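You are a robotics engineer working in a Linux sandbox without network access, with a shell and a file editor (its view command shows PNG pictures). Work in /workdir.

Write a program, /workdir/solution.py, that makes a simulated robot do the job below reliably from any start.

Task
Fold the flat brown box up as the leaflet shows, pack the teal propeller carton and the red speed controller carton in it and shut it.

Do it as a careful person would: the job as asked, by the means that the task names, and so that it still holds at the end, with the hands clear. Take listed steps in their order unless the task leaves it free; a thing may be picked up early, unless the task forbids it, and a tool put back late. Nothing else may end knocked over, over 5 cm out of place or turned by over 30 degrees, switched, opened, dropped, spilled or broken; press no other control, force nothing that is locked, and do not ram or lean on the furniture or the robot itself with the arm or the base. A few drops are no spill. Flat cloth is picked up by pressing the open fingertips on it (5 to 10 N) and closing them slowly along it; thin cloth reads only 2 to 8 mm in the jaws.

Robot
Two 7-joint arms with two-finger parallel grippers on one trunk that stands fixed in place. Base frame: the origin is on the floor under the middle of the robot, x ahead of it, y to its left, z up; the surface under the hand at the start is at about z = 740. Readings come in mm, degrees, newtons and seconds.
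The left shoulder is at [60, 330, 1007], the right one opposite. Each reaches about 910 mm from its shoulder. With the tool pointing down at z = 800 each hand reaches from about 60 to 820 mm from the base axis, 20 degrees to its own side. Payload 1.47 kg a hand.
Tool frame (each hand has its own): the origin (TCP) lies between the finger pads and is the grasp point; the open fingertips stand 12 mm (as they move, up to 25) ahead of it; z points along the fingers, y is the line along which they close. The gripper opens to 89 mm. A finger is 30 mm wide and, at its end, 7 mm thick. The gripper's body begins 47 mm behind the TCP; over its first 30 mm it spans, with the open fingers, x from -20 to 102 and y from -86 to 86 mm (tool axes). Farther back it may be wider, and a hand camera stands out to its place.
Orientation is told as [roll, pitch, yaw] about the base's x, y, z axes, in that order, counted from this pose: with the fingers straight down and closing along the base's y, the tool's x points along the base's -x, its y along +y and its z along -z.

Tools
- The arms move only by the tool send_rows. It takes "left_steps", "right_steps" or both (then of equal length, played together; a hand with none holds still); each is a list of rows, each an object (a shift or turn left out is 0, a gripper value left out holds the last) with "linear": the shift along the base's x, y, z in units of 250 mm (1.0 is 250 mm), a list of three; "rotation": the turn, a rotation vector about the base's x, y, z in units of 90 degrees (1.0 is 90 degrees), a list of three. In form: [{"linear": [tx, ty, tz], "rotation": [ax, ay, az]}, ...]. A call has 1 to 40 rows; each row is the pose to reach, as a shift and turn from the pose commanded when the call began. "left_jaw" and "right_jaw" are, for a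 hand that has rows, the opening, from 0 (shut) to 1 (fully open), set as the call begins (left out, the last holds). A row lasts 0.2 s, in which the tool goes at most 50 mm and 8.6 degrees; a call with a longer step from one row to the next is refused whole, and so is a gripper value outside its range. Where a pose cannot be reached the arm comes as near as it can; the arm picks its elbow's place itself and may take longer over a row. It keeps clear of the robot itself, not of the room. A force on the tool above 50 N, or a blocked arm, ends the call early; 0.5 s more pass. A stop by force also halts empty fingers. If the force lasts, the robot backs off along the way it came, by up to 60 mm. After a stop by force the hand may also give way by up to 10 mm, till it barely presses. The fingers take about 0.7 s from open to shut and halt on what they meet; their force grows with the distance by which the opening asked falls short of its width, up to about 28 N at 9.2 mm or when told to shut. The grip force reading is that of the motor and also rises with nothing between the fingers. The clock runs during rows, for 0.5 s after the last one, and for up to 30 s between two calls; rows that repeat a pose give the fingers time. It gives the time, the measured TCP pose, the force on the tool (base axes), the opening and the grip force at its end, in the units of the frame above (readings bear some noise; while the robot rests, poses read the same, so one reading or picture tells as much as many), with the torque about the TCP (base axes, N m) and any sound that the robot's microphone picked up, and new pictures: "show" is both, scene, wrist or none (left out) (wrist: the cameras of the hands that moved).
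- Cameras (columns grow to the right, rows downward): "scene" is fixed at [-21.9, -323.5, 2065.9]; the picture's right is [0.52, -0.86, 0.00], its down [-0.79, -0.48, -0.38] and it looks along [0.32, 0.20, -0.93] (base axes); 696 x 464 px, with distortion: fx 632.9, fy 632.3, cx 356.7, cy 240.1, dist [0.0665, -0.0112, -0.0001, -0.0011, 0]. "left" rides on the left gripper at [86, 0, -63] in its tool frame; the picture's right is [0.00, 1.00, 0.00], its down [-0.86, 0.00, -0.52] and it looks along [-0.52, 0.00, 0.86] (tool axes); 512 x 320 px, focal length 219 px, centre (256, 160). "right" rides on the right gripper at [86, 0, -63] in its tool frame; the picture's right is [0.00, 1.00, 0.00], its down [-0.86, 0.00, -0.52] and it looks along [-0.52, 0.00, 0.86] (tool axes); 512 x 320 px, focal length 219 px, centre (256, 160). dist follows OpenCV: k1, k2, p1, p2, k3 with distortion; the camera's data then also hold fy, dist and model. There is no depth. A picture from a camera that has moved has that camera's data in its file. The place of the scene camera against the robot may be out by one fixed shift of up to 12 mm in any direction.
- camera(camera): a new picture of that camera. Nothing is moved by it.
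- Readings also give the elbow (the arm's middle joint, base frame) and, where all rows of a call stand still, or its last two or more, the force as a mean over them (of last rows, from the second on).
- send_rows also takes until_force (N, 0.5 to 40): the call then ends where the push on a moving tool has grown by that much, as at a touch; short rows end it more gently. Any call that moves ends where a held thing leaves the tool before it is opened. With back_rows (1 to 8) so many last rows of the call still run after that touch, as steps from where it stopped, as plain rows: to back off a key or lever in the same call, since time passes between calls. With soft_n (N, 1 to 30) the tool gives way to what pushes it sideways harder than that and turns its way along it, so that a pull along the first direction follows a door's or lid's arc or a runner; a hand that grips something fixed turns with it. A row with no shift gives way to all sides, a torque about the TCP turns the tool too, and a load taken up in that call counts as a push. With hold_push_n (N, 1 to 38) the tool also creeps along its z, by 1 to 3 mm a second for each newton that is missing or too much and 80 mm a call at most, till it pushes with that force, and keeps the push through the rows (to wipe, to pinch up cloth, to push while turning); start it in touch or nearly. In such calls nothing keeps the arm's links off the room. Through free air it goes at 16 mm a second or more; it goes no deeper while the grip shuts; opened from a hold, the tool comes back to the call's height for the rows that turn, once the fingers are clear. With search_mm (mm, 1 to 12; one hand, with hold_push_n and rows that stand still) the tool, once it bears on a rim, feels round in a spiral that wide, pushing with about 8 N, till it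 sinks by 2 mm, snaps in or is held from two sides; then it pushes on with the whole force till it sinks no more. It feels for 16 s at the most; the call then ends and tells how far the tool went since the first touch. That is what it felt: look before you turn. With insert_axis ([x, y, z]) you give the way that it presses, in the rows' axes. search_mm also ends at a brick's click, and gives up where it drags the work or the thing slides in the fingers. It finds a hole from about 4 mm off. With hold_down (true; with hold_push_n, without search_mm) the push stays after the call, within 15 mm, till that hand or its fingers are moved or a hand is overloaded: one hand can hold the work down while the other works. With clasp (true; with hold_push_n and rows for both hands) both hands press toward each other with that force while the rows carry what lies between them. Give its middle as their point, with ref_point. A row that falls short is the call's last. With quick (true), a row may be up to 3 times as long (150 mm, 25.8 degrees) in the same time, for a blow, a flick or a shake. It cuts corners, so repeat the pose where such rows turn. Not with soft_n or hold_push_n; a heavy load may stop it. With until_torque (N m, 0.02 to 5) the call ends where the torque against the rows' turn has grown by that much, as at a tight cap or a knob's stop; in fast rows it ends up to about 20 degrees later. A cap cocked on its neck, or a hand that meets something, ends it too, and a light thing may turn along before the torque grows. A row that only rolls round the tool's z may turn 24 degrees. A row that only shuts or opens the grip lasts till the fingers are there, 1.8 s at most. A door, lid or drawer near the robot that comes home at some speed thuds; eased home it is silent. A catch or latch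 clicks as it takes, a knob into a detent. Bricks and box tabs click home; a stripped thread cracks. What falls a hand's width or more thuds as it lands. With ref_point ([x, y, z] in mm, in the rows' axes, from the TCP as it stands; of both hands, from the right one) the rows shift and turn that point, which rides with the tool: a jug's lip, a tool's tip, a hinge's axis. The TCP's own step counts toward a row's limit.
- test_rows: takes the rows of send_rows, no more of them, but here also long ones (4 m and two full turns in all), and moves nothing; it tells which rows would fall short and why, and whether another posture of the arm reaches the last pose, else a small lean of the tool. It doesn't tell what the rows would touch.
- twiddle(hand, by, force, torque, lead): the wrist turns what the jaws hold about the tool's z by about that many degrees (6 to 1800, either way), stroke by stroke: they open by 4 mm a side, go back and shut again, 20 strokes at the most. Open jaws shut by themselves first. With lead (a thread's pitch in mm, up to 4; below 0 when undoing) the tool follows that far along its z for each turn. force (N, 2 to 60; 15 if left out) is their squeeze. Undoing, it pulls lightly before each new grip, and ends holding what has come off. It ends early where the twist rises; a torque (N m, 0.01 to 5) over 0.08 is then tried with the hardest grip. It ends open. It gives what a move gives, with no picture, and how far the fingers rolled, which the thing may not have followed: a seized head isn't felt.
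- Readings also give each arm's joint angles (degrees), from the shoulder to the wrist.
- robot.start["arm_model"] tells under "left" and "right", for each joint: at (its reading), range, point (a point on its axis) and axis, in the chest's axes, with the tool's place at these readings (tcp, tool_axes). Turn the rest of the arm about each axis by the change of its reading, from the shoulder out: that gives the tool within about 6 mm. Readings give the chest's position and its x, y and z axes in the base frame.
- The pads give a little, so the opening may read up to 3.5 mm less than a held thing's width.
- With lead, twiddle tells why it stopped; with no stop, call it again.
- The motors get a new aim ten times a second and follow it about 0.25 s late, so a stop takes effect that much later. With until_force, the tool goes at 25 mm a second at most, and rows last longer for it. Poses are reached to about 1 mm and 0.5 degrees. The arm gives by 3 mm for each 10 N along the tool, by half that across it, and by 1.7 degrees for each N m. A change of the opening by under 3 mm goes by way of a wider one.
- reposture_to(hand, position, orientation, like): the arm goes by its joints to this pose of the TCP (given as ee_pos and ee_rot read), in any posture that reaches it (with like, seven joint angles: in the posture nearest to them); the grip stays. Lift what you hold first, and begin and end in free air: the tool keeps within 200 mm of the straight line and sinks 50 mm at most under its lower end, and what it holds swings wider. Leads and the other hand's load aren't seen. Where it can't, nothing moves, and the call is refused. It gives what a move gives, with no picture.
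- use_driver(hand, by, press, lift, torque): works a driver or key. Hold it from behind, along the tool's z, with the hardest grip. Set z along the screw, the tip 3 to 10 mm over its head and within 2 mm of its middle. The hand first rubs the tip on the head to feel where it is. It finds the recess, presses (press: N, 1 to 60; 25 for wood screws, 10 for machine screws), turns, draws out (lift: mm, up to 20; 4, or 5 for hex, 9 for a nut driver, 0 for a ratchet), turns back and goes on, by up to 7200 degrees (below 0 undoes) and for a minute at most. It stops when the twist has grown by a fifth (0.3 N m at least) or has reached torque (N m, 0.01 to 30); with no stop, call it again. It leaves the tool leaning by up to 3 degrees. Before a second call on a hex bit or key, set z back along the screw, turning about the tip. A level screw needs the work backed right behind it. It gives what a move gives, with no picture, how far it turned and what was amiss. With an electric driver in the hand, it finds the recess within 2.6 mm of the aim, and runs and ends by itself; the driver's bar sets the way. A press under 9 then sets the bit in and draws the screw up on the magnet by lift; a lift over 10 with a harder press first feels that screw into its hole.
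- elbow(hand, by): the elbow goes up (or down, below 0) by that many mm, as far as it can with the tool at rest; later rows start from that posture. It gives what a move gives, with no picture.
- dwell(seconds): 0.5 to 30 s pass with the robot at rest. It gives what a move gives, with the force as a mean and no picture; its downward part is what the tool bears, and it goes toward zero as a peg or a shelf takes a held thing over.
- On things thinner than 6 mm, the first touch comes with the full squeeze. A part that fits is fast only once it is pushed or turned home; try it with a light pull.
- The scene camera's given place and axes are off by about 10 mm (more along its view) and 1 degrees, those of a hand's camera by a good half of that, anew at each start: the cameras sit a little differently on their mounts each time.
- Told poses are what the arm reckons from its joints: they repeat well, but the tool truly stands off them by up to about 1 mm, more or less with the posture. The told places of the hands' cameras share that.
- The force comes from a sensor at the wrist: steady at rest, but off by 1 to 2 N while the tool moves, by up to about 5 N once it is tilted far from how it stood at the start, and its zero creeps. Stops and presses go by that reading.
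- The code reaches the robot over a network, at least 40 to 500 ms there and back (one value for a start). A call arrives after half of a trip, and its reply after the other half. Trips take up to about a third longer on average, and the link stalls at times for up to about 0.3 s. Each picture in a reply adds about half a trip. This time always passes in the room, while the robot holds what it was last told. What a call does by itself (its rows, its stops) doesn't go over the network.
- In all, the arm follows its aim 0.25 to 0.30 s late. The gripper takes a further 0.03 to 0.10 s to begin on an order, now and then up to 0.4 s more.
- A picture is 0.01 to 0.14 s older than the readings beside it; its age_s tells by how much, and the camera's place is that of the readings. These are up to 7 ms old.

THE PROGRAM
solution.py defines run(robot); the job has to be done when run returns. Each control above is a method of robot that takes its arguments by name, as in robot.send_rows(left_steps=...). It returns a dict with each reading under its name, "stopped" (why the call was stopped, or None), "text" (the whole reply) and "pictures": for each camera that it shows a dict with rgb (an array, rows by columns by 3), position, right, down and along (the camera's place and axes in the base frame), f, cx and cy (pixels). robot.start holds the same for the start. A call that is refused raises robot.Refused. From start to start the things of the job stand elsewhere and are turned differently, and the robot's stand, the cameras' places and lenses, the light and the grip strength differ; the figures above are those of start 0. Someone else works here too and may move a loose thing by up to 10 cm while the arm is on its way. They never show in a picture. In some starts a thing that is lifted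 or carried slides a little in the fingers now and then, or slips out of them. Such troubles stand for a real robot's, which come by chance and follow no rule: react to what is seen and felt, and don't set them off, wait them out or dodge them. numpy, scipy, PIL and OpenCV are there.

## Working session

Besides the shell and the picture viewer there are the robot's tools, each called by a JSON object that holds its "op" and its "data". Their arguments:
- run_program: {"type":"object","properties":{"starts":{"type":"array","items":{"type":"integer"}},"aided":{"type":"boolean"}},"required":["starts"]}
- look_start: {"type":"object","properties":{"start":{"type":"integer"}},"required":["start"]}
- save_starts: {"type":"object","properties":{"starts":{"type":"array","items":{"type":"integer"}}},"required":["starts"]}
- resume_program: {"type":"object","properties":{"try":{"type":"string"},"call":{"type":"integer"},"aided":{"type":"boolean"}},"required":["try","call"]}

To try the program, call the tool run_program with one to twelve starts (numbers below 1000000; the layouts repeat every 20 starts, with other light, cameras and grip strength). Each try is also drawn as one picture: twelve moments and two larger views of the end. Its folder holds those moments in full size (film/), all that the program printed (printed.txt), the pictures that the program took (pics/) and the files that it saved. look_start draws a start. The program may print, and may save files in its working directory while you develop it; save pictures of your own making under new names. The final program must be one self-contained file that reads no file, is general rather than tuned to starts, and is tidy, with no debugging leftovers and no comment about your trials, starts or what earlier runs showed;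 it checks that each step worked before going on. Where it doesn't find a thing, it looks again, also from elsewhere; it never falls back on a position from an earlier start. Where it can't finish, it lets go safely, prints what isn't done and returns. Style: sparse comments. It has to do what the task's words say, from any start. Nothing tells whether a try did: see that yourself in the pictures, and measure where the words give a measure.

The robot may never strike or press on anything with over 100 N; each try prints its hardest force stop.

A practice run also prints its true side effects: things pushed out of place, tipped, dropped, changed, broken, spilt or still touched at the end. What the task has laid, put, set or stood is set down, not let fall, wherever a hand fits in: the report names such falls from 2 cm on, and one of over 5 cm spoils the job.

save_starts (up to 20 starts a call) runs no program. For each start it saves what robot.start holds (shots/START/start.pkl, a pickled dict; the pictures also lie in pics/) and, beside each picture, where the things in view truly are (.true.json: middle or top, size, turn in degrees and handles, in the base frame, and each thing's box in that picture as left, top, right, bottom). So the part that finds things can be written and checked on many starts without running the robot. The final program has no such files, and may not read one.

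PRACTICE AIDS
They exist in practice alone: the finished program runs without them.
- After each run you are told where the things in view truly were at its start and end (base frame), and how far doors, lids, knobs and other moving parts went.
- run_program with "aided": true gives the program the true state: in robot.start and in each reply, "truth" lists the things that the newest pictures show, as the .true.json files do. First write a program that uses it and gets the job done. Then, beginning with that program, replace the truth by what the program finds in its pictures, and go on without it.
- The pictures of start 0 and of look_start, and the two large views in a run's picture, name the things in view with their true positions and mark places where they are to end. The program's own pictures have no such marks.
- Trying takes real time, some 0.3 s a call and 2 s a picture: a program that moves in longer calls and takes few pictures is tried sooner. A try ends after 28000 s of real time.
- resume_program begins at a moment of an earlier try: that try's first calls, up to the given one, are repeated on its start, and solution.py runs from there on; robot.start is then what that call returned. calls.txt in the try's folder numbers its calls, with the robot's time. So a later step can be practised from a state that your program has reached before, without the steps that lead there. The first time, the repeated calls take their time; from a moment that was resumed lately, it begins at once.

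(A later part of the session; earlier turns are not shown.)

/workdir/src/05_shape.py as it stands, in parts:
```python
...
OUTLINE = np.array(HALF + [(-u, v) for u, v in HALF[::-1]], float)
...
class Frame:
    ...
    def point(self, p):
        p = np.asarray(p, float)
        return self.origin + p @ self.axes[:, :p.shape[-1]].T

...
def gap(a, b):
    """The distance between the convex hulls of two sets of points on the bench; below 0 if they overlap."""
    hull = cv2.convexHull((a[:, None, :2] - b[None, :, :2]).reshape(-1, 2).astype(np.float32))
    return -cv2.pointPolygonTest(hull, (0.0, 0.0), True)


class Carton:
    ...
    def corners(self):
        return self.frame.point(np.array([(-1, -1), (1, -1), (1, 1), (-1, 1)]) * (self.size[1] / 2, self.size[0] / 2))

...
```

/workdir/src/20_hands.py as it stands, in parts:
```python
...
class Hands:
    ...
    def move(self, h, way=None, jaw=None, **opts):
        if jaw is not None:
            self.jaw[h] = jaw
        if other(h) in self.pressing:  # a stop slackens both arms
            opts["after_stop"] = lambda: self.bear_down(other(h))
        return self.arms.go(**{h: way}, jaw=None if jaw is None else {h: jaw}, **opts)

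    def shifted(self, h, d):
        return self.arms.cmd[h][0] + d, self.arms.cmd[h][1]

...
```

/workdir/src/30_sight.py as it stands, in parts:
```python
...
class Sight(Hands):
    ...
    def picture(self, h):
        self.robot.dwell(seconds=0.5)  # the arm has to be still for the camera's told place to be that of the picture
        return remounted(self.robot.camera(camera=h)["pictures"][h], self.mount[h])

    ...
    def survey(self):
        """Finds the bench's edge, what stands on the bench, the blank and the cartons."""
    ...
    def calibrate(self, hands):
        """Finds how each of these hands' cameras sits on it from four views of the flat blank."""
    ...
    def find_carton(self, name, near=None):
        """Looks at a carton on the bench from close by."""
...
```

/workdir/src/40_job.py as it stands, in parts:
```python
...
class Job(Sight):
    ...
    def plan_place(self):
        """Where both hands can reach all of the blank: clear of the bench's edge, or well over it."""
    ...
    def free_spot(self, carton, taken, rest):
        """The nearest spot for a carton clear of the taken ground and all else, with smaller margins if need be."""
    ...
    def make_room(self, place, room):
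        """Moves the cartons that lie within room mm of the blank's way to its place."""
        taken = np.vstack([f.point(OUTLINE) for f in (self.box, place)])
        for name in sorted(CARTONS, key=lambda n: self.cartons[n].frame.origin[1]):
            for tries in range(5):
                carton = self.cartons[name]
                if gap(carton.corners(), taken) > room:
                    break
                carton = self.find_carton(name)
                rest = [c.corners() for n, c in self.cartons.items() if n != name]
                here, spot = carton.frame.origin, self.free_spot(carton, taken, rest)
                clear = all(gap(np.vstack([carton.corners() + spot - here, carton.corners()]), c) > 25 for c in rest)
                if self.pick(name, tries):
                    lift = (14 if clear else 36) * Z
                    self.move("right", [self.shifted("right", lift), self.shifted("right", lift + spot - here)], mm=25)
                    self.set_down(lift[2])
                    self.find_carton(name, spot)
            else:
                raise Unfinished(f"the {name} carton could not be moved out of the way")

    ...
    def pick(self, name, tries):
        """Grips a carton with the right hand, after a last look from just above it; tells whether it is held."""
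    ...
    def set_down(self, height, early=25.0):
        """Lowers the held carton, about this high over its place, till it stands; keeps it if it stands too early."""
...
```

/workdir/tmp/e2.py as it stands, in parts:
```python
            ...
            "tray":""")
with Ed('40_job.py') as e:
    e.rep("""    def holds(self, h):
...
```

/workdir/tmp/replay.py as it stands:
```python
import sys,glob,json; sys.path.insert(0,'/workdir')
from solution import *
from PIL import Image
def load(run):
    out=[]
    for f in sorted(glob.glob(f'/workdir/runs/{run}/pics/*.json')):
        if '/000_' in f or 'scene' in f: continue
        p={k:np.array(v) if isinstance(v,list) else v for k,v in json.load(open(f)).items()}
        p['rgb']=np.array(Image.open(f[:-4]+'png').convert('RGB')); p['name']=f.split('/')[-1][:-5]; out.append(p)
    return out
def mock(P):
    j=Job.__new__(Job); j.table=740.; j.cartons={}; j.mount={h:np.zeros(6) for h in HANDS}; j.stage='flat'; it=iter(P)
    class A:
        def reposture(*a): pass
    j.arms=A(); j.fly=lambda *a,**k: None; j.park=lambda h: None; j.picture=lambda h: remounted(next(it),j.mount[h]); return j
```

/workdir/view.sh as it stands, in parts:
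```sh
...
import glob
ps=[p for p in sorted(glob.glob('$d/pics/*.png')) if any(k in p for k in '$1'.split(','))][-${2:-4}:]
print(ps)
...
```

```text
truly, parts that move: flat brown box right back ear turns from 90 (shut) to 0 (open) degrees: 0 at the start, -75.4 to 172.1 on the way, 89.6 at the end; flat brown box back wall turns from 90 (shut) to 0 (open) degrees: -0 at the start, -0 to 90.6 on the way, 87.4 at the end; flat brown box right lid wing turns from 90 (shut) to 0 (open) degrees: 0 at the start, 0 to 172 on the way, 92.6 at the end; flat brown box right side turns from 90 (shut) to 0 (open) degrees: -0 at the start, -0 to 160.2 on the way, 89.2 at the end; flat brown box lid turns from 90 (shut) to 0 (open) degrees: -0 at the start, -0.9 to 91.9 on the way, 91.9 at the end; flat brown box inner wall turns from 90 (shut) to 0 (open) degrees: -0 at the start, -0 to 125.7 on the way, 100.9 at the end; flat brown box wall top turns from 90 (shut) to 0 (open) degrees: -0 at the start, -0 to 80.7 on the way, 78.1 at the end; flat brown box left back ear turns from 90 (shut) to 0 (open) degrees: 0 at the start, -74.9 to 172.1 on the way, 89.6 at the end
The box is folded, packed and shut.

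start 115: the program ran to its end; ended at 814 s after 469 calls; force stops 0; side effects: none; picture: runs/084_start115/film.png
truly, at the start (base frame, mm): flat brown box middle [523.0, 57.0, 741.0], turned 23.0 degrees; teal propeller carton middle [356.0, -222.0, 750.0], turned -46.0 degrees; flat brown box inside top [522.0, 59.0, 743.0], turned 23.0 degrees; red speed controller carton middle [522.0, -285.0, 750.0], turned 29.0 degrees; flat brown box back wall middle [483.0, 150.0, 741.0], turned to -0.0 degrees (shut 90.0, open 0.0); flat brown box left back ear middle [381.0, 106.0, 741.0], turned to 0.0 degrees (shut 90.0, open 0.0); flat brown box left side middle [421.0, 13.0, 741.0], turned to 0.0 degrees (shut 90.0, open 0.0); flat brown box lid middle [445.0, 238.0, 741.0], turned to 0.0 degrees (shut 90.0, open 0.0); flat brown box left lid wing middle [351.0, 201.0, 741.0], turned to 0.0 degrees (shut 90.0, open 0.0); flat brown box right back ear middle [585.0, 194.0, 741.0], turned to 0.0 degrees (shut 90.0, open 0.0); flat brown box left front ear middle [462.0, -81.0, 741.0], turned to -0.0 degrees (shut 90.0, open 0.0); flat brown box right side middle [625.0, 101.0, 741.0], turned to 0.0 degrees (shut 90.0, open 0.0); flat brown box right lid wing middle [536.0, 281.0, 741.0], turned to 0.0 degrees (shut 90.0, open 0.0); flat brown box front wall middle [563.0, -36.0, 741.0], turned to -0.0 degrees (shut 90.0, open 0.0); flat brown box lid flap middle [408.0, 322.0, 741.0], turned to 0.0 degrees (shut 90.0, open 0.0); flat brown box wall top middle [574.0, -61.0, 741.0], turned to -0.0 degrees (shut 90.0, open 0.0)
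truly, at the end (base frame, mm): flat brown box middle [433.0, 47.0, 741.0], turned 0.0 degrees; flat brown box back wall middle [433.0, 125.0, 766.0], turned to 87.5 degrees (shut 90.0, open 0.0); flat brown box lid middle [433.0, 54.0, 791.0], turned to 91.9 degrees (shut 90.0, open 0.0); flat brown box left lid wing middle [352.0, 51.0, 773.0], turned to 93.3 degrees (shut 90.0, open 0.0); flat brown box right lid wing middle [514.0, 51.0, 773.0], turned to 92.7 degrees (shut 90.0, open 0.0); flat brown box left side middle [346.0, 47.0, 766.0], turned to 89.1 degrees (shut 90.0, open 0.0); flat brown box right side middle [520.0, 47.0, 766.0], turned to 89.1 degrees (shut 90.0, open 0.0); flat brown box wall top middle [433.0, -26.0, 791.0], turned to 78.8 degrees (shut 90.0, open 0.0); flat brown box front wall middle [433.0, -30.0, 766.0], turned to 89.5 degrees (shut 90.0, open 0.0); flat brown box inner wall middle [433.0, -23.0, 768.0], turned to 100.2 degrees (shut 90.0, open 0.0); flat brown box lid flap middle [433.0, -18.0, 772.0], turned to 87.7 degrees (shut 90.0, open 0.0); box leaflet middle [821.0, 64.0, 873.0], turned -96.0 degrees
truly, parts that move: flat brown box back wall turns from 90 (shut) to 0 (open) degrees: -0 at the start, -0 to 90.6 on the way, 87.5 at the end; flat brown box left back ear turns from 90 (shut) to 0 (open) degrees: 0 at the start, -35.7 to 172 on the way, 90.7 at the end; flat brown box left side turns from 90 (shut) to 0 (open) degrees: 0 at the start, 0 to 149.9 on the way, 89.1 at the end; flat brown box lid turns from 90 (shut) to 0 (open) degrees: 0 at the start, -1.1 to 91.9 on the way, 91.9 at the end; flat brown box left lid wing turns from 90 (shut) to 0 (open) degrees: 0 at the start, 0 to 171.9 on the way,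 93.3 at the end; flat brown box right back ear turns from 90 (shut) to 0 (open) degrees: 0 at the start, -74.6 to 172.1 on the way, 90.6 at the end; flat brown box left front ear turns from 90 (shut) to 0 (open) degrees: -0 at the start, -35.8 to 172.1 on the way, 89.6 at the end; flat brown box right side turns from 90 (shut) to 0 (open) degrees: 0 at the start, -0.1 to 160 on the way, 89.1 at the end
The box is folded, packed and shut.

start 116: the program ran to its end; ended at 887 s after 534 calls; force stops 0; side effects: none; picture: runs/084_start116/film.png
truly, at the start (base frame, mm): flat brown box middle [517.0, 286.0, 741.0], turned 177.0 degrees; teal propeller carton middle [502.0, -101.0, 750.0], turned -83.0 degrees; flat brown box inside top [517.0, 285.0, 743.0], turned 177.0 degrees; red speed controller carton middle [603.0, -194.0, 750.0], turned 69.0 degrees; flat brown box lid flap middle [503.0, -2.0, 741.0], turned to 0.0 degrees (shut 90.0, open 0.0); flat brown box lid middle [507.0, 89.0, 741.0], turned to 0.0 degrees (shut 90.0, open 0.0); flat brown box right lid wing middle [407.0, 91.0, 741.0], turned to 0.0 degrees (shut 90.0, open 0.0); flat brown box left lid wing middle [608.0, 81.0, 741.0], turned to 0.0 degrees (shut 90.0, open 0.0); flat brown box right back ear middle [401.0, 191.0, 741.0], turned to 0.0 degrees (shut 90.0, open 0.0); flat brown box right side middle [406.0, 292.0, 741.0], turned to 0.0 degrees (shut 90.0, open 0.0); flat brown box back wall middle [512.0, 185.0, 741.0], turned to -0.0 degrees (shut 90.0, open 0.0); flat brown box right front ear middle [411.0, 394.0, 741.0], turned to -0.0 degrees (shut 90.0, open 0.0); flat brown box front wall middle [522.0, 387.0, 741.0], turned to -0.0 degrees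 (shut 90.0, open 0.0); flat brown box left back ear middle [623.0, 180.0, 741.0], turned to 0.0 degrees (shut 90.0, open 0.0); flat brown box wall top middle [524.0, 415.0, 741.0], turned to -0.0 degrees (shut 90.0, open 0.0); box leaflet middle [799.0, 90.0, 873.0], turned -104.0 degrees
truly, at the end (base frame, mm): flat brown box middle [496.0, 170.0, 741.0], turned -180.0 degrees; flat brown box inside top [496.0, 168.0, 743.0], turned -180.0 degrees; flat brown box back wall middle [496.0, 92.0, 766.0], turned to 87.5 degrees (shut 90.0, open 0.0); flat brown box right back ear middle [437.0, 97.0, 766.0], turned to 90.5 degrees (shut 90.0, open 0.0); flat brown box left back ear middle [555.0, 97.0, 766.0], turned to 90.5 degrees (shut 90.0, open 0.0); flat brown box lid middle [496.0, 163.0, 791.0], turned to 92.0 degrees (shut 90.0, open 0.0); flat brown box right lid wing middle [415.0, 166.0, 772.0], turned to 93.0 degrees (shut 90.0, open 0.0); flat brown box left lid wing middle [577.0, 166.0, 772.0], turned to 91.9 degrees (shut 90.0, open 0.0); flat brown box right side middle [409.0, 169.0, 766.0], turned to 89.1 degrees (shut 90.0, open 0.0); flat brown box left side middle [583.0, 170.0, 766.0], turned to 89.1 degrees (shut 90.0, open 0.0); flat brown box wall top middle [496.0, 243.0, 791.0], turned to 79.0 degrees (shut 90.0, open 0.0); flat brown box right front ear middle [438.0, 243.0, 766.0], turned to 89.6 degrees (shut 90.0, open 0.0); flat brown box front wall middle [496.0, 246.0, 766.0], turned to 89.5 degrees (shut 90.0, open 0.0); flat brown box inner wall middle [496.0, 239.0, 768.0], turned to 100.0 degrees (shut 90.0, open 0.0); flat brown box lid flap middle [496.0, 235.0, 772.0], turned to 87.6 degrees (shut 90.0, open 0.0); flat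 brown box left front ear middle [553.0, 243.0, 766.0], turned to 89.6 degrees (shut 90.0, open 0.0)
truly, parts that move: flat brown box lid flap turns from 90 (shut) to 0 (open) degrees: 0 at the start, -0.4 to 132.9 on the way, 87.6 at the end; flat brown box lid turns from 90 (shut) to 0 (open) degrees: 0 at the start, -1 to 92 on the way, 92 at the end; flat brown box right lid wing turns from 90 (shut) to 0 (open) degrees: 0 at the start, 0 to 172 on the way, 93 at the end; flat brown box left lid wing turns from 90 (shut) to 0 (open) degrees: 0 at the start, 0 to 172 on the way, 91.9 at the end; flat brown box right back ear turns from 90 (shut) to 0 (open) degrees: 0 at the start, -76 to 172.1 on the way, 90.5 at the end; flat brown box right side turns from 90 (shut) to 0 (open) degrees: 0 at the start, 0 to 160.4 on the way, 89.1 at the end; flat brown box back wall turns from 90 (shut) to 0 (open) degrees: -0 at the start, -0 to 90.6 on the way, 87.5 at the end; flat brown box right front ear turns from 90 (shut) to 0 (open) degrees: -0 at the start, -76 to 172.1 on the way, 89.6 at the end
The box is folded, packed and shut.

start 117: the program ran to its end; ended at 771 s after 488 calls; force stops 0; side effects: none; picture: runs/084_start117/film.png
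truly, at the start (base frame, mm): flat brown box middle [429.0, 166.0, 741.0], turned -21.0 degrees; teal propeller carton middle [385.0, -173.0, 750.0], turned 111.0 degrees; flat brown box inside top [430.0, 168.0, 743.0], turned -21.0 degrees; red speed controller carton middle [611.0, -178.0, 750.0], turned -9.0 degrees; flat brown box back wall middle [465.0, 261.0, 741.0], turned to -0.0 degrees (shut 90.0, open 0.0); flat brown box left side middle [325.0, 206.0, 741.0], turned to 0.0 degrees (shut 90.0, open 0.0); flat brown box left back ear middle [362.0, 300.0, 741.0], turned to 0.0 degrees (shut 90.0, open 0.0); flat brown box front wall middle [393.0, 72.0, 741.0], turned to -0.0 degrees (shut 90.0, open 0.0); flat brown box right side middle [533.0, 127.0, 741.0], turned to 0.0 degrees (shut 90.0, open 0.0); flat brown box right back ear middle [569.0, 221.0, 741.0], turned to 0.0 degrees (shut 90.0, open 0.0); flat brown box wall top middle [383.0, 46.0, 741.0], turned to -0.0 degrees (shut 90.0, open 0.0); flat brown box left front ear middle [289.0, 110.0, 741.0], turned to -0.0 degrees (shut 90.0, open 0.0); flat brown box lid middle [500.0, 351.0, 741.0], turned to 0.0 degrees (shut 90.0, open 0.0); flat brown box right front ear middle [496.0, 31.0, 741.0], turned to -0.0 degrees (shut 90.0, open 0.0); flat brown box inner wall middle [373.0, 20.0, 741.0], turned to 0.0 degrees (shut 90.0, open 0.0); flat brown box left lid wing middle [407.0, 390.0, 741.0], turned to 0.0 degrees (shut 90.0, open 0.0)
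truly, at the end (base frame, mm): flat brown box middle [445.0, 95.0, 741.0], turned -1.0 degrees; flat brown box back wall middle [447.0, 173.0, 766.0], turned to 87.5 degrees (shut 90.0, open 0.0); flat brown box lid middle [445.0, 102.0, 791.0], turned to 91.9 degrees (shut 90.0, open 0.0); flat brown box left lid wing middle [364.0, 101.0, 773.0], turned to 92.3 degrees (shut 90.0, open 0.0); flat brown box left side middle [358.0, 97.0, 766.0], turned to 89.1 degrees (shut 90.0, open 0.0); flat brown box right side middle [532.0, 93.0, 766.0], turned to 89.1 degrees (shut 90.0, open 0.0); flat brown box wall top middle [444.0, 22.0, 791.0], turned to 79.0 degrees (shut 90.0, open 0.0); flat brown box lid flap middle [444.0, 30.0, 772.0], turned to 87.7 degrees (shut 90.0, open 0.0); flat brown box inner wall middle [444.0, 26.0, 768.0], turned to 100.0 degrees (shut 90.0, open 0.0); flat brown box front wall middle [444.0, 18.0, 766.0], turned to 89.5 degrees (shut 90.0, open 0.0); box leaflet middle [783.0, 109.0, 873.0], turned -89.0 degrees
truly, parts that move: flat brown box back wall turns from 90 (shut) to 0 (open) degrees: -0 at the start, -0 to 90.6 on the way, 87.5 at the end; flat brown box left side turns from 90 (shut) to 0 (open) degrees: 0 at the start, -0.1 to 160.6 on the way, 89.1 at the end; flat brown box left back ear turns from 90 (shut) to 0 (open) degrees: 0 at the start, -76.7 to 172 on the way, 90.5 at the end; flat brown box front wall turns from 90 (shut) to 0 (open) degrees: -0 at the start, -0.2 to 91.6 on the way, 89.5 at the end; flat brown box right side turns from 90 (shut) to 0 (open) degrees: 0 at the start, 0 to 160.2 on the way, 89.1 at the end; flat brown box right back ear turns from 90 (shut) to 0 (open) degrees: 0 at the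 start, -75.2 to 172.1 on the way, 90.5 at the end; flat brown box wall top turns from 90 (shut) to 0 (open) degrees: -0 at the start, -0 to 80.4 on the way, 79 at the end; flat brown box left front ear turns from 90 (shut) to 0 (open) degrees: -0 at the start, -76.7 to 172.1 on the way, 89.6 at the end
The box is folded, packed and shut.

start 118: the program ran to its end; ended at 824 s after 479 calls; force stops 0; side effects: none; picture: runs/084_start118/film.png
truly, at the start (base frame, mm): flat brown box middle [496.0, 218.0, 741.0], turned -176.0 degrees; teal propeller carton middle [549.0, -312.0, 750.0], turned 115.0 degrees; flat brown box inside top [496.0, 217.0, 743.0], turned -176.0 degrees; red speed controller carton middle [614.0, -200.0, 750.0], turned -22.0 degrees; flat brown box lid flap middle [518.0, -69.0, 741.0], turned to 0.0 degrees (shut 90.0, open 0.0); flat brown box right back ear middle [393.0, 110.0, 741.0], turned to 0.0 degrees (shut 90.0, open 0.0); flat brown box back wall middle [503.0, 118.0, 741.0], turned to -0.0 degrees (shut 90.0, open 0.0); flat brown box right lid wing middle [410.0, 11.0, 741.0], turned to 0.0 degrees (shut 90.0, open 0.0); flat brown box right side middle [385.0, 210.0, 741.0], turned to 0.0 degrees (shut 90.0, open 0.0); flat brown box lid middle [511.0, 22.0, 741.0], turned to 0.0 degrees (shut 90.0, open 0.0); flat brown box left back ear middle [614.0, 127.0, 741.0], turned to 0.0 degrees (shut 90.0, open 0.0); flat brown box right front ear middle [377.0, 312.0, 741.0], turned to -0.0 degrees (shut 90.0, open 0.0); flat brown box front wall middle [488.0, 319.0, 741.0], turned to -0.0 degrees (shut 90.0, open 0.0); flat brown box left side middle [606.0, 227.0, 741.0], turned to 0.0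 degrees (shut 90.0, open 0.0); flat brown box left lid wing middle [611.0, 26.0, 741.0], turned to 0.0 degrees (shut 90.0, open 0.0); flat brown box wall top middle [486.0, 347.0, 741.0], turned to -0.0 degrees (shut 90.0, open 0.0)
truly, at the end (base frame, mm): flat brown box middle [490.0, 175.0, 741.0], turned 180.0 degrees; flat brown box inside top [490.0, 173.0, 743.0], turned 180.0 degrees; flat brown box back wall middle [490.0, 97.0, 766.0], turned to 87.7 degrees (shut 90.0, open 0.0); flat brown box right back ear middle [431.0, 103.0, 766.0], turned to 91.7 degrees (shut 90.0, open 0.0); flat brown box left back ear middle [549.0, 102.0, 766.0], turned to 91.8 degrees (shut 90.0, open 0.0); flat brown box lid middle [490.0, 168.0, 791.0], turned to 91.7 degrees (shut 90.0, open 0.0); flat brown box right lid wing middle [408.0, 172.0, 773.0], turned to 90.0 degrees (shut 90.0, open 0.0); flat brown box left lid wing middle [571.0, 171.0, 773.0], turned to 93.0 degrees (shut 90.0, open 0.0); flat brown box right side middle [403.0, 175.0, 766.0], turned to 89.1 degrees (shut 90.0, open 0.0); flat brown box left side middle [577.0, 175.0, 766.0], turned to 89.1 degrees (shut 90.0, open 0.0); flat brown box wall top middle [490.0, 248.0, 791.0], turned to 78.2 degrees (shut 90.0, open 0.0); flat brown box right front ear middle [433.0, 249.0, 766.0], turned to 89.6 degrees (shut 90.0, open 0.0); flat brown box front wall middle [490.0, 252.0, 766.0], turned to 89.5 degrees (shut 90.0, open 0.0); flat brown box inner wall middle [490.0, 245.0, 768.0], turned to 100.8 degrees (shut 90.0, open 0.0); flat brown box left front ear middle [548.0, 248.0, 766.0], turned to 89.6 degrees (shut 90.0, open 0.0); box leaflet middle [828.0, 9.0, 873.0], turned -86.0 degrees
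truly, parts that move: flat brown box lid flap turns from 90 (shut) to 0 (open) degrees: 0 at the start, -1.2 to 134.6 on the way, 70.1 at the end; flat brown box right back ear turns from 90 (shut) to 0 (open) degrees: 0 at the start, -76.7 to 172.1 on the way, 91.7 at the end; flat brown box back wall turns from 90 (shut) to 0 (open) degrees: -0 at the start, -0 to 90.6 on the way, 87.7 at the end; flat brown box right lid wing turns from 90 (shut) to 0 (open) degrees: 0 at the start, 0 to 171.2 on the way, 90 at the end; flat brown box right side turns from 90 (shut) to 0 (open) degrees: 0 at the start, 0 to 160.6 on the way, 89.1 at the end; flat brown box lid turns from 90 (shut) to 0 (open) degrees: 0 at the start, -1.4 to 91.7 on the way, 91.7 at the end; flat brown box left back ear turns from 90 (shut) to 0 (open) degrees: 0 at the start, -74.2 to 172.1 on the way, 91.8 at the end; flat brown box right front ear turns from 90 (shut) to 0 (open) degrees: -0 at the start, -76.8 to 172.1 on the way, 89.6 at the end
The box is folded, packed and shut.

start 119: the program ran to its end; ended at 1048 s after 532 calls; force stops 0; side effects: none; picture: runs/084_start119/film.png
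truly, at the start (base frame, mm): flat brown box middle [484.0, 307.0, 741.0], turned 167.0 degrees; teal propeller carton middle [492.0, -142.0, 750.0], turned 159.0 degrees; flat brown box inside top [483.0, 305.0, 743.0], turned 167.0 degrees; red speed controller carton middle [667.0, -182.0, 750.0], turned 97.0 degrees; flat brown box right side middle [375.0, 331.0, 741.0], turned to 0.0 degrees (shut 90.0, open 0.0); flat brown box back wall middle [461.0, 208.0, 741.0], turned to -0.0 degrees (shut 90.0, open 0.0); flat brown box front wall middle [506.0, 405.0, 741.0], turned to -0.0 degrees (shut 90.0, open 0.0); flat brown box left side middle [592.0, 282.0, 741.0], turned to 0.0 degrees (shut 90.0, open 0.0); flat brown box wall top middle [512.0, 433.0, 741.0], turned to -0.0 degrees (shut 90.0, open 0.0); flat brown box right back ear middle [353.0, 233.0, 741.0], turned to 0.0 degrees (shut 90.0, open 0.0); flat brown box right front ear middle [398.0, 431.0, 741.0], turned to -0.0 degrees (shut 90.0, open 0.0); flat brown box inner wall middle [518.0, 459.0, 741.0], turned to 0.0 degrees (shut 90.0, open 0.0); flat brown box left back ear middle [570.0, 184.0, 741.0], turned to 0.0 degrees (shut 90.0, open 0.0); flat brown box left front ear middle [615.0, 382.0, 741.0], turned to -0.0 degrees (shut 90.0, open 0.0); flat brown box lid flap middle [420.0, 25.0, 741.0], turned to 0.0 degrees (shut 90.0, open 0.0); flat brown box lid middle [440.0, 114.0, 741.0], turned to 0.0 degrees (shut 90.0, open 0.0)
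truly, at the end (base frame, mm): flat brown box middle [505.0, 160.0, 741.0], turned -180.0 degrees; flat brown box inside top [505.0, 158.0, 743.0], turned -180.0 degrees; flat brown box back wall middle [505.0, 82.0, 766.0], turned to 87.5 degrees (shut 90.0, open 0.0); flat brown box left back ear middle [565.0, 88.0, 766.0], turned to 90.9 degrees (shut 90.0, open 0.0); flat brown box right back ear middle [446.0, 87.0, 766.0], turned to 90.8 degrees (shut 90.0, open 0.0); flat brown box lid middle [505.0, 153.0, 791.0], turned to 91.8 degrees (shut 90.0, open 0.0); flat brown box right lid wing middle [426.0, 156.0, 773.0], turned to 98.5 degrees (shut 90.0, open 0.0); flat brown box left lid wing middle [585.0, 157.0, 773.0], turned to 95.3 degrees (shut 90.0, open 0.0); flat brown box left side middle [592.0, 160.0, 766.0], turned to 89.1 degrees (shut 90.0, open 0.0); flat brown box right side middle [418.0, 159.0, 766.0], turned to 89.1 degrees (shut 90.0, open 0.0); flat brown box wall top middle [504.0, 233.0, 791.0], turned to 77.6 degrees (shut 90.0, open 0.0); flat brown box right front ear middle [447.0, 233.0, 766.0], turned to 89.6 degrees (shut 90.0, open 0.0); flat brown box front wall middle [504.0, 237.0, 766.0], turned to 89.6 degrees (shut 90.0, open 0.0); flat brown box lid flap middle [504.0, 225.0, 772.0], turned to 87.8 degrees (shut 90.0, open 0.0); flat brown box inner wall middle [504.0, 230.0, 768.0], turned to 101.3 degrees (shut 90.0, open 0.0); flat brown box left front ear middle [562.0, 234.0, 766.0], turned to 89.6 degrees (shut 90.0, open 0.0)
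truly, parts that move: flat brown box right side turns from 90 (shut) to 0 (open) degrees: 0 at the start, 0 to 160.3 on the way, 89.1 at the end; flat brown box back wall turns from 90 (shut) to 0 (open) degrees: -0 at the start, -0 to 90.6 on the way, 87.5 at the end; flat brown box front wall turns from 90 (shut) to 0 (open) degrees: -0 at the start, -0.2 to 90.8 on the way, 89.6 at the end; flat brown box left side turns from 90 (shut) to 0 (open) degrees: 0 at the start, 0 to 160 on the way, 89.1 at the end; flat brown box wall top turns from 90 (shut) to 0 (open) degrees: -0 at the start, -0 to 80.3 on the way, 77.6 at the end; flat brown box right back ear turns from 90 (shut) to 0 (open) degrees: 0 at the start, -75.8 to 172.1 on the way, 90.8 at the end; flat brown box right front ear turns from 90 (shut) to 0 (open) degrees: -0 at the start, -75.8 to 172.1 on the way, 89.6 at the end; flat brown box inner wall turns from 90 (shut) to 0 (open) degrees: 0 at the start, 0 to 127 on the way, 101.3 at the end
The box is folded, packed and shut.

start 145: the program ran to its end; ended at 132 s after 101 calls; force stops 0; side effects: box board on the floor; box board was dropped, not set down; red speed controller carton was let fall 72 cm into its place; picture: runs/084_start145/film.png
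truly, at the start (base frame, mm): flat brown box middle [624.0, 290.0, 741.0], turned -179.0 degrees; teal propeller carton middle [616.0, -267.0, 750.0], turned -167.0 degrees; flat brown box inside top [624.0, 288.0, 743.0], turned -179.0 degrees; red speed controller carton middle [628.0, -143.0, 750.0], turned -115.0 degrees; flat brown box right back ear middle [515.0, 187.0, 741.0], turned to 0.0 degrees (shut 90.0, open 0.0); flat brown box right side middle [513.0, 288.0, 741.0], turned to 0.0 degrees (shut 90.0, open 0.0); flat brown box right lid wing middle [528.0, 87.0, 741.0], turned to 0.0 degrees (shut 90.0, open 0.0); flat brown box right front ear middle [511.0, 390.0, 741.0], turned to -0.0 degrees (shut 90.0, open 0.0); flat brown box back wall middle [626.0, 189.0, 741.0], turned to -0.0 degrees (shut 90.0, open 0.0); flat brown box lid middle [628.0, 93.0, 741.0], turned to 0.0 degrees (shut 90.0, open 0.0); flat brown box front wall middle [622.0, 391.0, 741.0], turned to -0.0 degrees (shut 90.0, open 0.0); flat brown box wall top middle [621.0, 419.0, 741.0], turned to -0.0 degrees (shut 90.0, open 0.0); flat brown box lid flap middle [630.0, 1.0, 741.0], turned to 0.0 degrees (shut 90.0, open 0.0); flat brown box inner wall middle [620.0, 447.0, 741.0], turned to 0.0 degrees (shut 90.0, open 0.0); flat brown box left back ear middle [737.0, 192.0, 741.0], turned to 0.0 degrees (shut 90.0, open 0.0); flat brown box left side middle [735.0, 292.0, 741.0], turned to 0.0 degrees (shut 90.0, open 0.0)
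truly, at the end (base frame, mm): flat brown box middle [624.0, 290.0, 741.0], turned -179.0 degrees; teal propeller carton middle [616.0, -267.0, 750.0], turned -167.0 degrees; flat brown box inside top [624.0, 288.0, 743.0], turned -179.0 degrees; red speed controller carton middle [391.0, -253.0, 10.0], turned -80.0 degrees; flat brown box front wall middle [622.0, 391.0, 741.0], turned to -0.0 degrees (shut 90.0, open 0.0); flat brown box wall top middle [621.0, 419.0, 741.0], turned to -0.0 degrees (shut 90.0, open 0.0); flat brown box inner wall middle [620.0, 447.0, 741.0], turned to 0.0 degrees (shut 90.0, open 0.0); flat brown box left front ear middle [733.0, 395.0, 741.0], turned to -0.0 degrees (shut 90.0, open 0.0); flat brown box right front ear middle [511.0, 390.0, 741.0], turned to -0.0 degrees (shut 90.0, open 0.0); flat brown box left side middle [735.0, 292.0, 741.0], turned to 0.0 degrees (shut 90.0, open 0.0); flat brown box right side middle [513.0, 288.0, 741.0], turned to 0.0 degrees (shut 90.0, open 0.0); flat brown box back wall middle [626.0, 189.0, 741.0], turned to -0.0 degrees (shut 90.0, open 0.0); flat brown box left back ear middle [737.0, 192.0, 741.0], turned to 0.0 degrees (shut 90.0, open 0.0); flat brown box right back ear middle [515.0, 187.0, 741.0], turned to 0.0 degrees (shut 90.0, open 0.0); flat brown box lid middle [628.0, 93.0, 741.0], turned to 0.0 degrees (shut 90.0, open 0.0); flat brown box left lid wing middle [729.0, 92.0, 741.0], turned to 0.0 degrees (shut 90.0, open 0.0)
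truly, parts that move: flat brown box right back ear turns from 90 (shut) to 0 (open) degrees: 0 at the start, 0 to 0 on the way, 0 at the end; flat brown box right side turns from 90 (shut) to 0 (open) degrees: 0 at the start, 0 to 0 on the way, 0 at the end; flat brown box right lid wing turns from 90 (shut) to 0 (open) degrees: 0 at the start, 0 to 0 on the way, 0 at the end; flat brown box right front ear turns from 90 (shut) to 0 (open) degrees: -0 at the start, -0 to -0 on the way, -0 at the end; flat brown box back wall turns from 90 (shut) to 0 (open) degrees: -0 at the start, -0 to -0 on the way, -0 at the end; flat brown box lid turns from 90 (shut) to 0 (open) degrees: 0 at the start, 0 to 0 on the way, 0 at the end; flat brown box front wall turns from 90 (shut) to 0 (open) degrees: -0 at the start, -0 to -0 on the way, -0 at the end; flat brown box wall top turns from 90 (shut) to 0 (open) degrees: -0 at the start, -0 to -0 on the way, -0 at the end
Stopped: the red carton was not found. Not done: make room, raise the sides, turn the ears in, raise and lock the front wall, raise the back wall, fold the lid's wings and flap, pack the cartons, shut the lid.

start 126: the program ran to its end; ended at 1027 s after 573 calls; force stops 0; side effects: none; picture: runs/084_start126/film.png
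truly, at the start (base frame, mm): flat brown box middle [604.0, 266.0, 742.0], turned -6.0 degrees; teal propeller carton middle [478.0, -115.0, 750.0], turned -86.0 degrees; flat brown box inside top [604.0, 267.0, 743.0], turned -6.0 degrees; red speed controller carton middle [740.0, -172.0, 750.0], turned 77.0 degrees; flat brown box left front ear middle [482.0, 175.0, 742.0], turned to -0.0 degrees (shut 90.0, open 0.0); flat brown box left side middle [493.0, 277.0, 742.0], turned to 0.0 degrees (shut 90.0, open 0.0); flat brown box front wall middle [593.0, 165.0, 742.0], turned to -0.0 degrees (shut 90.0, open 0.0); flat brown box wall top middle [590.0, 137.0, 742.0], turned to 0.0 degrees (shut 90.0, open 0.0); flat brown box inner wall middle [587.0, 110.0, 742.0], turned to 0.0 degrees (shut 90.0, open 0.0); flat brown box left back ear middle [504.0, 377.0, 741.0], turned to 0.0 degrees (shut 90.0, open 0.0); flat brown box back wall middle [615.0, 366.0, 742.0], turned to 0.1 degrees (shut 90.0, open 0.0); flat brown box right front ear middle [703.0, 152.0, 742.0], turned to -0.0 degrees (shut 90.0, open 0.0); flat brown box right side middle [714.0, 254.0, 742.0], turned to 0.0 degrees (shut 90.0, open 0.0); flat brown box left lid wing middle [525.0, 475.0, 742.0], turned to -0.0 degrees (shut 90.0, open 0.0); flat brown box right back ear middle [725.0, 354.0, 741.0], turned to 0.0 degrees (shut 90.0, open 0.0); flat brown box lid middle [625.0, 462.0, 742.0], turned to 0.2 degrees (shut 90.0, open 0.0)
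truly, at the end (base frame, mm): flat brown box middle [464.0, 95.0, 741.0], turned -1.0 degrees; flat brown box inside top [464.0, 97.0, 743.0], turned -1.0 degrees; flat brown box back wall middle [465.0, 173.0, 766.0], turned to 87.4 degrees (shut 90.0, open 0.0); flat brown box lid middle [464.0, 102.0, 791.0], turned to 91.9 degrees (shut 90.0, open 0.0); flat brown box right side middle [551.0, 94.0, 766.0], turned to 89.1 degrees (shut 90.0, open 0.0); flat brown box left side middle [377.0, 96.0, 766.0], turned to 89.1 degrees (shut 90.0, open 0.0); flat brown box wall top middle [463.0, 21.0, 791.0], turned to 78.7 degrees (shut 90.0, open 0.0); flat brown box lid flap middle [463.0, 30.0, 772.0], turned to 87.7 degrees (shut 90.0, open 0.0); flat brown box inner wall middle [463.0, 25.0, 768.0], turned to 100.3 degrees (shut 90.0, open 0.0); flat brown box front wall middle [463.0, 18.0, 766.0], turned to 89.5 degrees (shut 90.0, open 0.0); box leaflet middle [908.0, 199.0, 873.0], turned -109.0 degrees
truly, parts that move: flat brown box left front ear turns from 90 (shut) to 0 (open) degrees: -0 at the start, -76.8 to 172 on the way, 89.6 at the end; flat brown box left side turns from 90 (shut) to 0 (open) degrees: 0 at the start, -0.6 to 160.6 on the way, 89.1 at the end; flat brown box front wall turns from 90 (shut) to 0 (open) degrees: -0 at the start, -0.2 to 90.8 on the way, 89.5 at the end; flat brown box wall top turns from 90 (shut) to 0 (open) degrees: 0 at the start, 0 to 80.5 on the way, 78.7 at the end; flat brown box inner wall turns from 90 (shut) to 0 (open) degrees: 0 at the start, 0 to 125.8 on the way, 100.3 at the end; flat brown box left back ear turns from 90 (shut) to 0 (open) degrees: 0 at the start, -76.7 to 172 on the way, 90.2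 at the end; flat brown box back wall turns from 90 (shut) to 0 (open) degrees: 0.1 at the start, 0 to 90.6 on the way, 87.4 at the end; flat brown box right front ear turns from 90 (shut) to 0 (open) degrees: -0 at the start, -75.4 to 172 on the way, 89.6 at the end
The box is folded, packed and shut.
```

View /workdir/runs/084_start118/film.png

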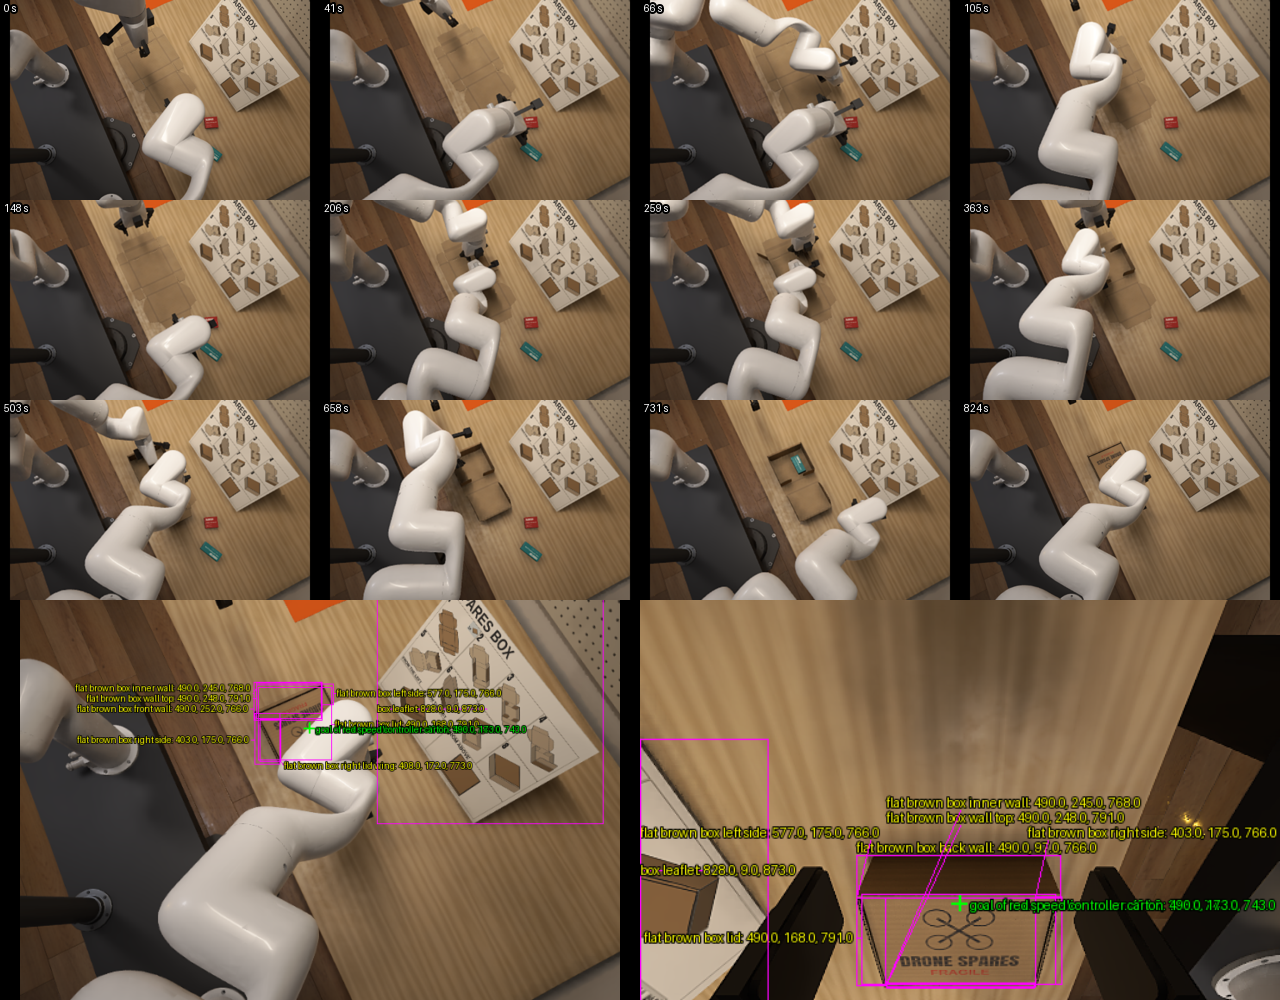

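View /workdir/runs/084_start145/film.png

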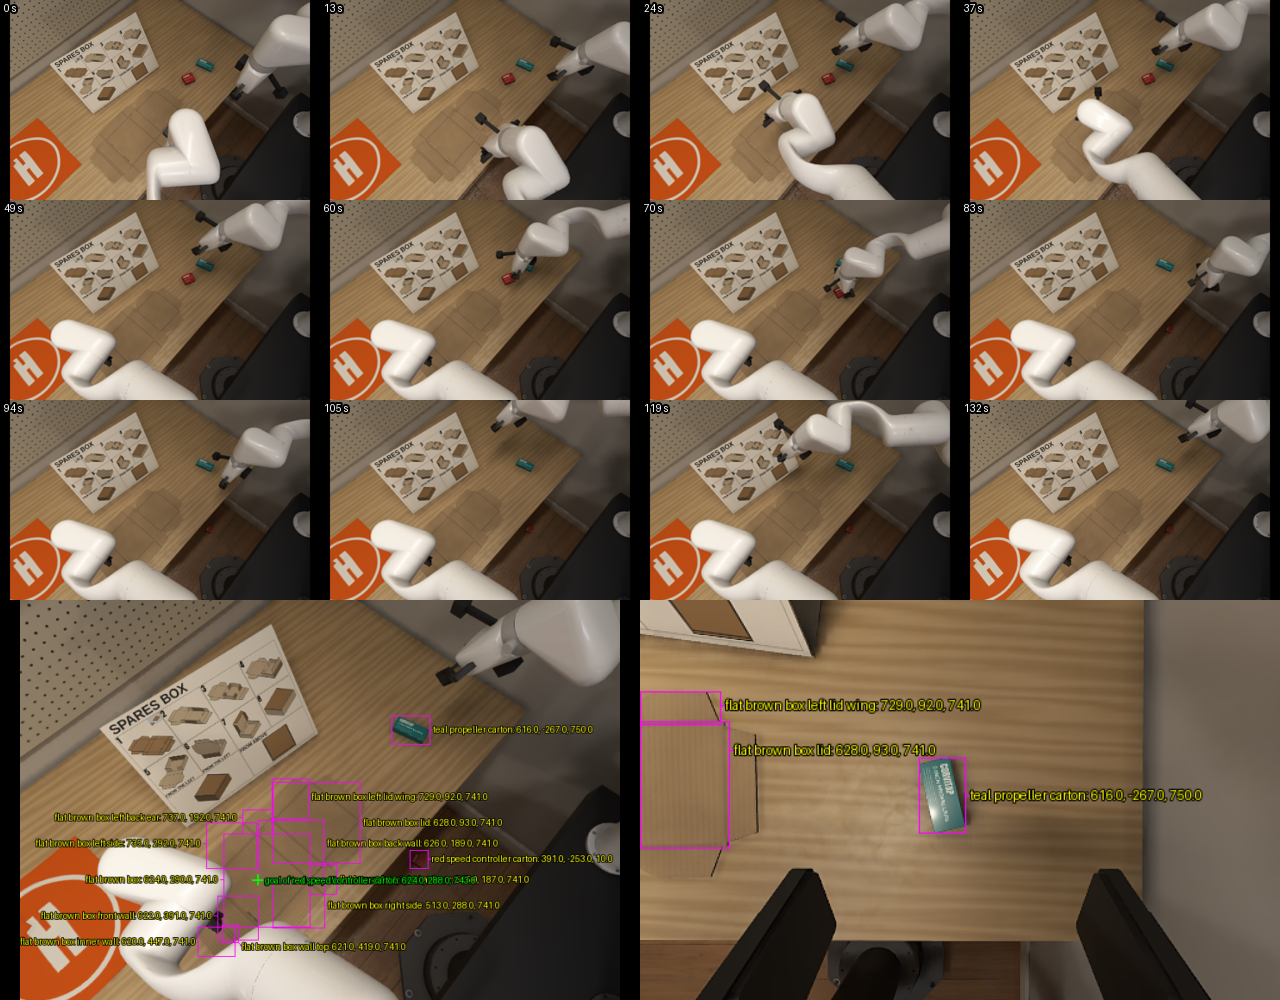

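```bash
cd /workdir; ls runs/084_start118/film runs/084_start145/film; cat > tmp/t20.py <<'E'
from replay import *
P=load('084_start145'); print([p['name'] for p in P])
j=mock(P); j.survey(); print(j.edge)
j.view=lambda h,*a,**k: j.picture(h)
j.calibrate(['left']); print(j.edge,j.mount,j.box.origin)
place=j.plan_place(); print(place.origin)
taken=np.vstack([f.point(OUTLINE) for f in (j.box,place)])
print(j.free_spot(j.cartons['red'],taken,[j.cartons['teal'].corners()]),j.cartons['red'].frame.origin)
E
cd tmp; python3 t20.py; cd ..; sed -n 38,70p runs/084_start145/calls.txt | tr '\n' ';'
```

```text
runs/084_start118/film:
00_0s.png
01_41s.png
02_66s.png
03_105s.png
04_148s.png
05_206s.png
06_259s.png
07_363s.png
08_503s.png
09_658s.png
10_731s.png
11_824s.png

runs/084_start145/film:
00_0s.png
01_13s.png
02_24s.png
03_37s.png
04_49s.png
05_60s.png
06_70s.png
07_83s.png
08_94s.png
09_105s.png
10_119s.png
11_132s.png
['006_left', '012_right', '019_right', '023_left', '028_left', '033_left', '037_left', '042_left', '049_right', '055_right', '059_right', '076_right', '082_right', '090_right', '097_right', '105_right', '109_right', '118_right']
422.9112387631131
421.5817051288164 {'left': array([-0.06747812,  4.65936349,  3.27692121,  0.17168071, -0.08271916,
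        0.32021397]), 'right': array([0., 0., 0., 0., 0., 0.])} [622.86648171 287.89229673 740.        ]
[513.58170513 144.72058173 740.        ]
[ 499.58170513 -260.          740.        ] [ 630.08121038 -139.0183782   740.        ]
38 56.2 s send_rows;39 57.3 s dwell;40 57.5 s camera;41 59.9 s send_rows;42 61.4 s reposture_to;43 63.7 s send_rows;44 64.8 s dwell;45 65.0 s camera;46 67.5 s send_rows;47 68.6 s dwell;48 68.8 s camera;49 70.1 s send_rows;50 72.2 s send_rows;51 74.1 s send_rows;52 76.8 s send_rows;53 79.7 s send_rows;54 81.0 s send_rows;55 82.5 s send_rows;56 83.8 s send_rows;57 85.5 s send_rows;58 87.2 s send_rows;59 88.1 s send_rows;60 89.2 s dwell;61 89.4 s camera;62 90.4 s send_rows;63 91.6 s send_rows;64 92.5 s send_rows;65 93.7 s dwell;66 93.8 s camera;67 95.0 s send_rows;68 96.1 s send_rows;69 97.2 s send_rows;70 98.3 s send_rows;
```

```bash
cd /workdir; python3 - <<'E'
from PIL import Image
R='/workdir/runs/084_start145/'
W=Image.new('RGB',(1024,960))
for i,f in enumerate(('pics/049_right.png','pics/055_right.png','pics/059_right.png','pics/076_right.png')):
    W.paste(Image.open(R+f).convert('RGB'),((i%2)*512,(i//2)*320))
for i,f in enumerate(('film/05_60s.png','film/06_70s.png')):
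    im=Image.open(R+f).convert('RGB'); w,h=im.size
    W.paste(im.crop((int(w*.5),int(h*.15),int(w*.9),int(h*.525))).resize((512,320)),(i*512,640))
W.save('/workdir/tmp/m.png')
E
for f in 049 055 059 076; do python3 -c "
import json;d=json.load(open('/workdir/runs/084_start145/pics/${f}_right.json'));print([round(x) for x in d['position']])"; done
```

```text
[630, -139, 989]
[666, -62, 873]
[549, -40, 872]
[560, -259, 974]
```

View /workdir/tmp/m.png

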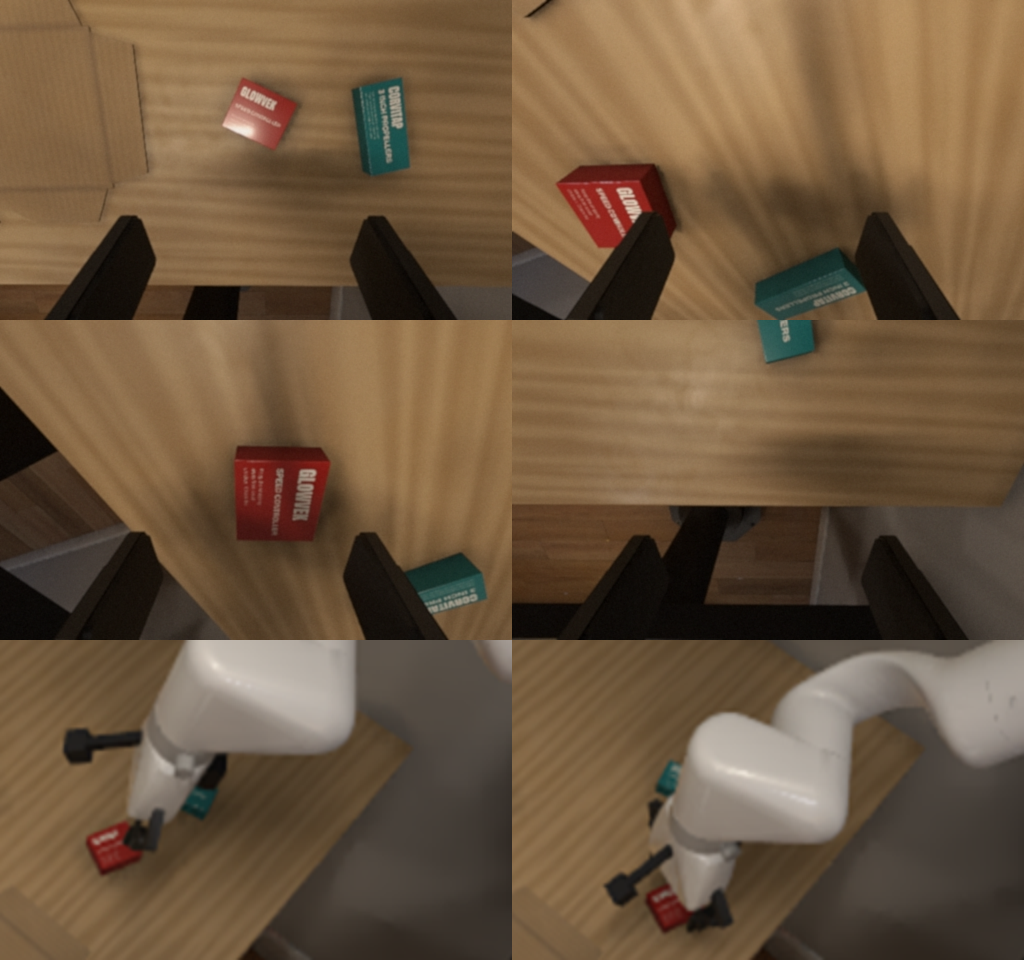

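```bash
cd /workdir; python3 - <<'E'
import sys; sys.path.insert(0,'/workdir/tmp'); from ed import Ed
with Ed('40_job.py') as e:
    e.rep('''                carton = self.find_carton(name)
                rest = [c.corners() for n, c in self.cartons.items() if n != name]
                here, spot = carton.frame.origin, self.free_spot(carton, taken, rest)
                clear = all(gap(np.vstack([carton.corners() + spot - here, carton.corners()]), c) > 25 for c in rest)
                if self.pick(name, tries):
                    lift = (14 if clear else 36) * Z
                    self.move("right", [self.shifted("right", lift), self.shifted("right", lift + spot - here)], mm=25)
                    self.set_down(lift[2])
                    self.find_carton(name, spot)
''','''                self.find_carton(name)
                if self.pick(name, tries):
                    carton, rest = self.cartons[name], [c.corners() for n, c in self.cartons.items() if n != name]
                    spot = self.free_spot(carton, taken, rest)
                    shift = spot - carton.frame.origin
                    swept = np.vstack([carton.corners(), carton.corners() + shift])
                    lift = (14 if all(gap(swept, c) > 25 for c in rest) else 36) * Z
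                    self.move("right", [self.shifted("right", lift), self.shifted("right", lift + shift)], mm=25)
                    self.set_down(lift[2])
                    self.find_carton(name, spot)
''')
from PIL import Image
import glob
R='/workdir/runs/084_start118/'
fs=sorted(glob.glob(R+'pics/*.png'))[-4:]; print(fs)
W=Image.new('RGB',(1280,1120))
im=Image.open(R+'film/11_824s.png').convert('RGB'); w,h=im.size; print(w,h)
W.paste(im.crop((int(w*.36),int(h*.16),int(w*.60),int(h*.43))).resize((640,480),Image.LANCZOS),(0,0))
im=Image.open(R+'film/10_731s.png').convert('RGB')
W.paste(im.crop((int(w*.36),int(h*.16),int(w*.68),int(h*.62))).resize((500,480),Image.LANCZOS),(640,0))
W.paste(Image.open(fs[-1]).convert('RGB').crop((128,160,384,320)).resize((640,400),Image.LANCZOS),(0,480))
W.paste(Image.open(fs[-2]).convert('RGB').resize((640,400),Image.LANCZOS),(640,480))
W.crop((0,0,1280,880)).save('/workdir/tmp/m.png')
E
tail -32 runs/084_start118/calls.txt | tr '\n' ';'
```

```text
['/workdir/runs/084_start118/pics/496_right.png', '/workdir/runs/084_start118/pics/500_right.png', '/workdir/runs/084_start118/pics/511_right.png', '/workdir/runs/084_start118/pics/532_right.png']
640 400
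448 762.0 s dwell;449 762.2 s camera;450 765.9 s send_rows;451 768.0 s send_rows;452 769.7 s send_rows;453 771.1 s send_rows;454 772.4 s send_rows;455 773.7 s send_rows;456 774.8 s send_rows;457 776.1 s send_rows;458 777.3 s dwell;459 777.5 s camera;460 778.6 s send_rows;461 781.1 s send_rows;462 788.8 s send_rows;463 792.3 s send_rows;464 793.6 s send_rows;465 795.2 s send_rows;466 797.1 s send_rows;467 800.2 s send_rows;468 802.4 s send_rows;469 805.1 s send_rows;470 807.1 s send_rows;471 809.4 s send_rows;472 811.7 s send_rows;473 813.7 s send_rows;474 815.4 s send_rows;475 818.4 s send_rows;476 820.5 s send_rows;477 822.5 s send_rows;478 823.7 s dwell;479 823.9 s camera;
```

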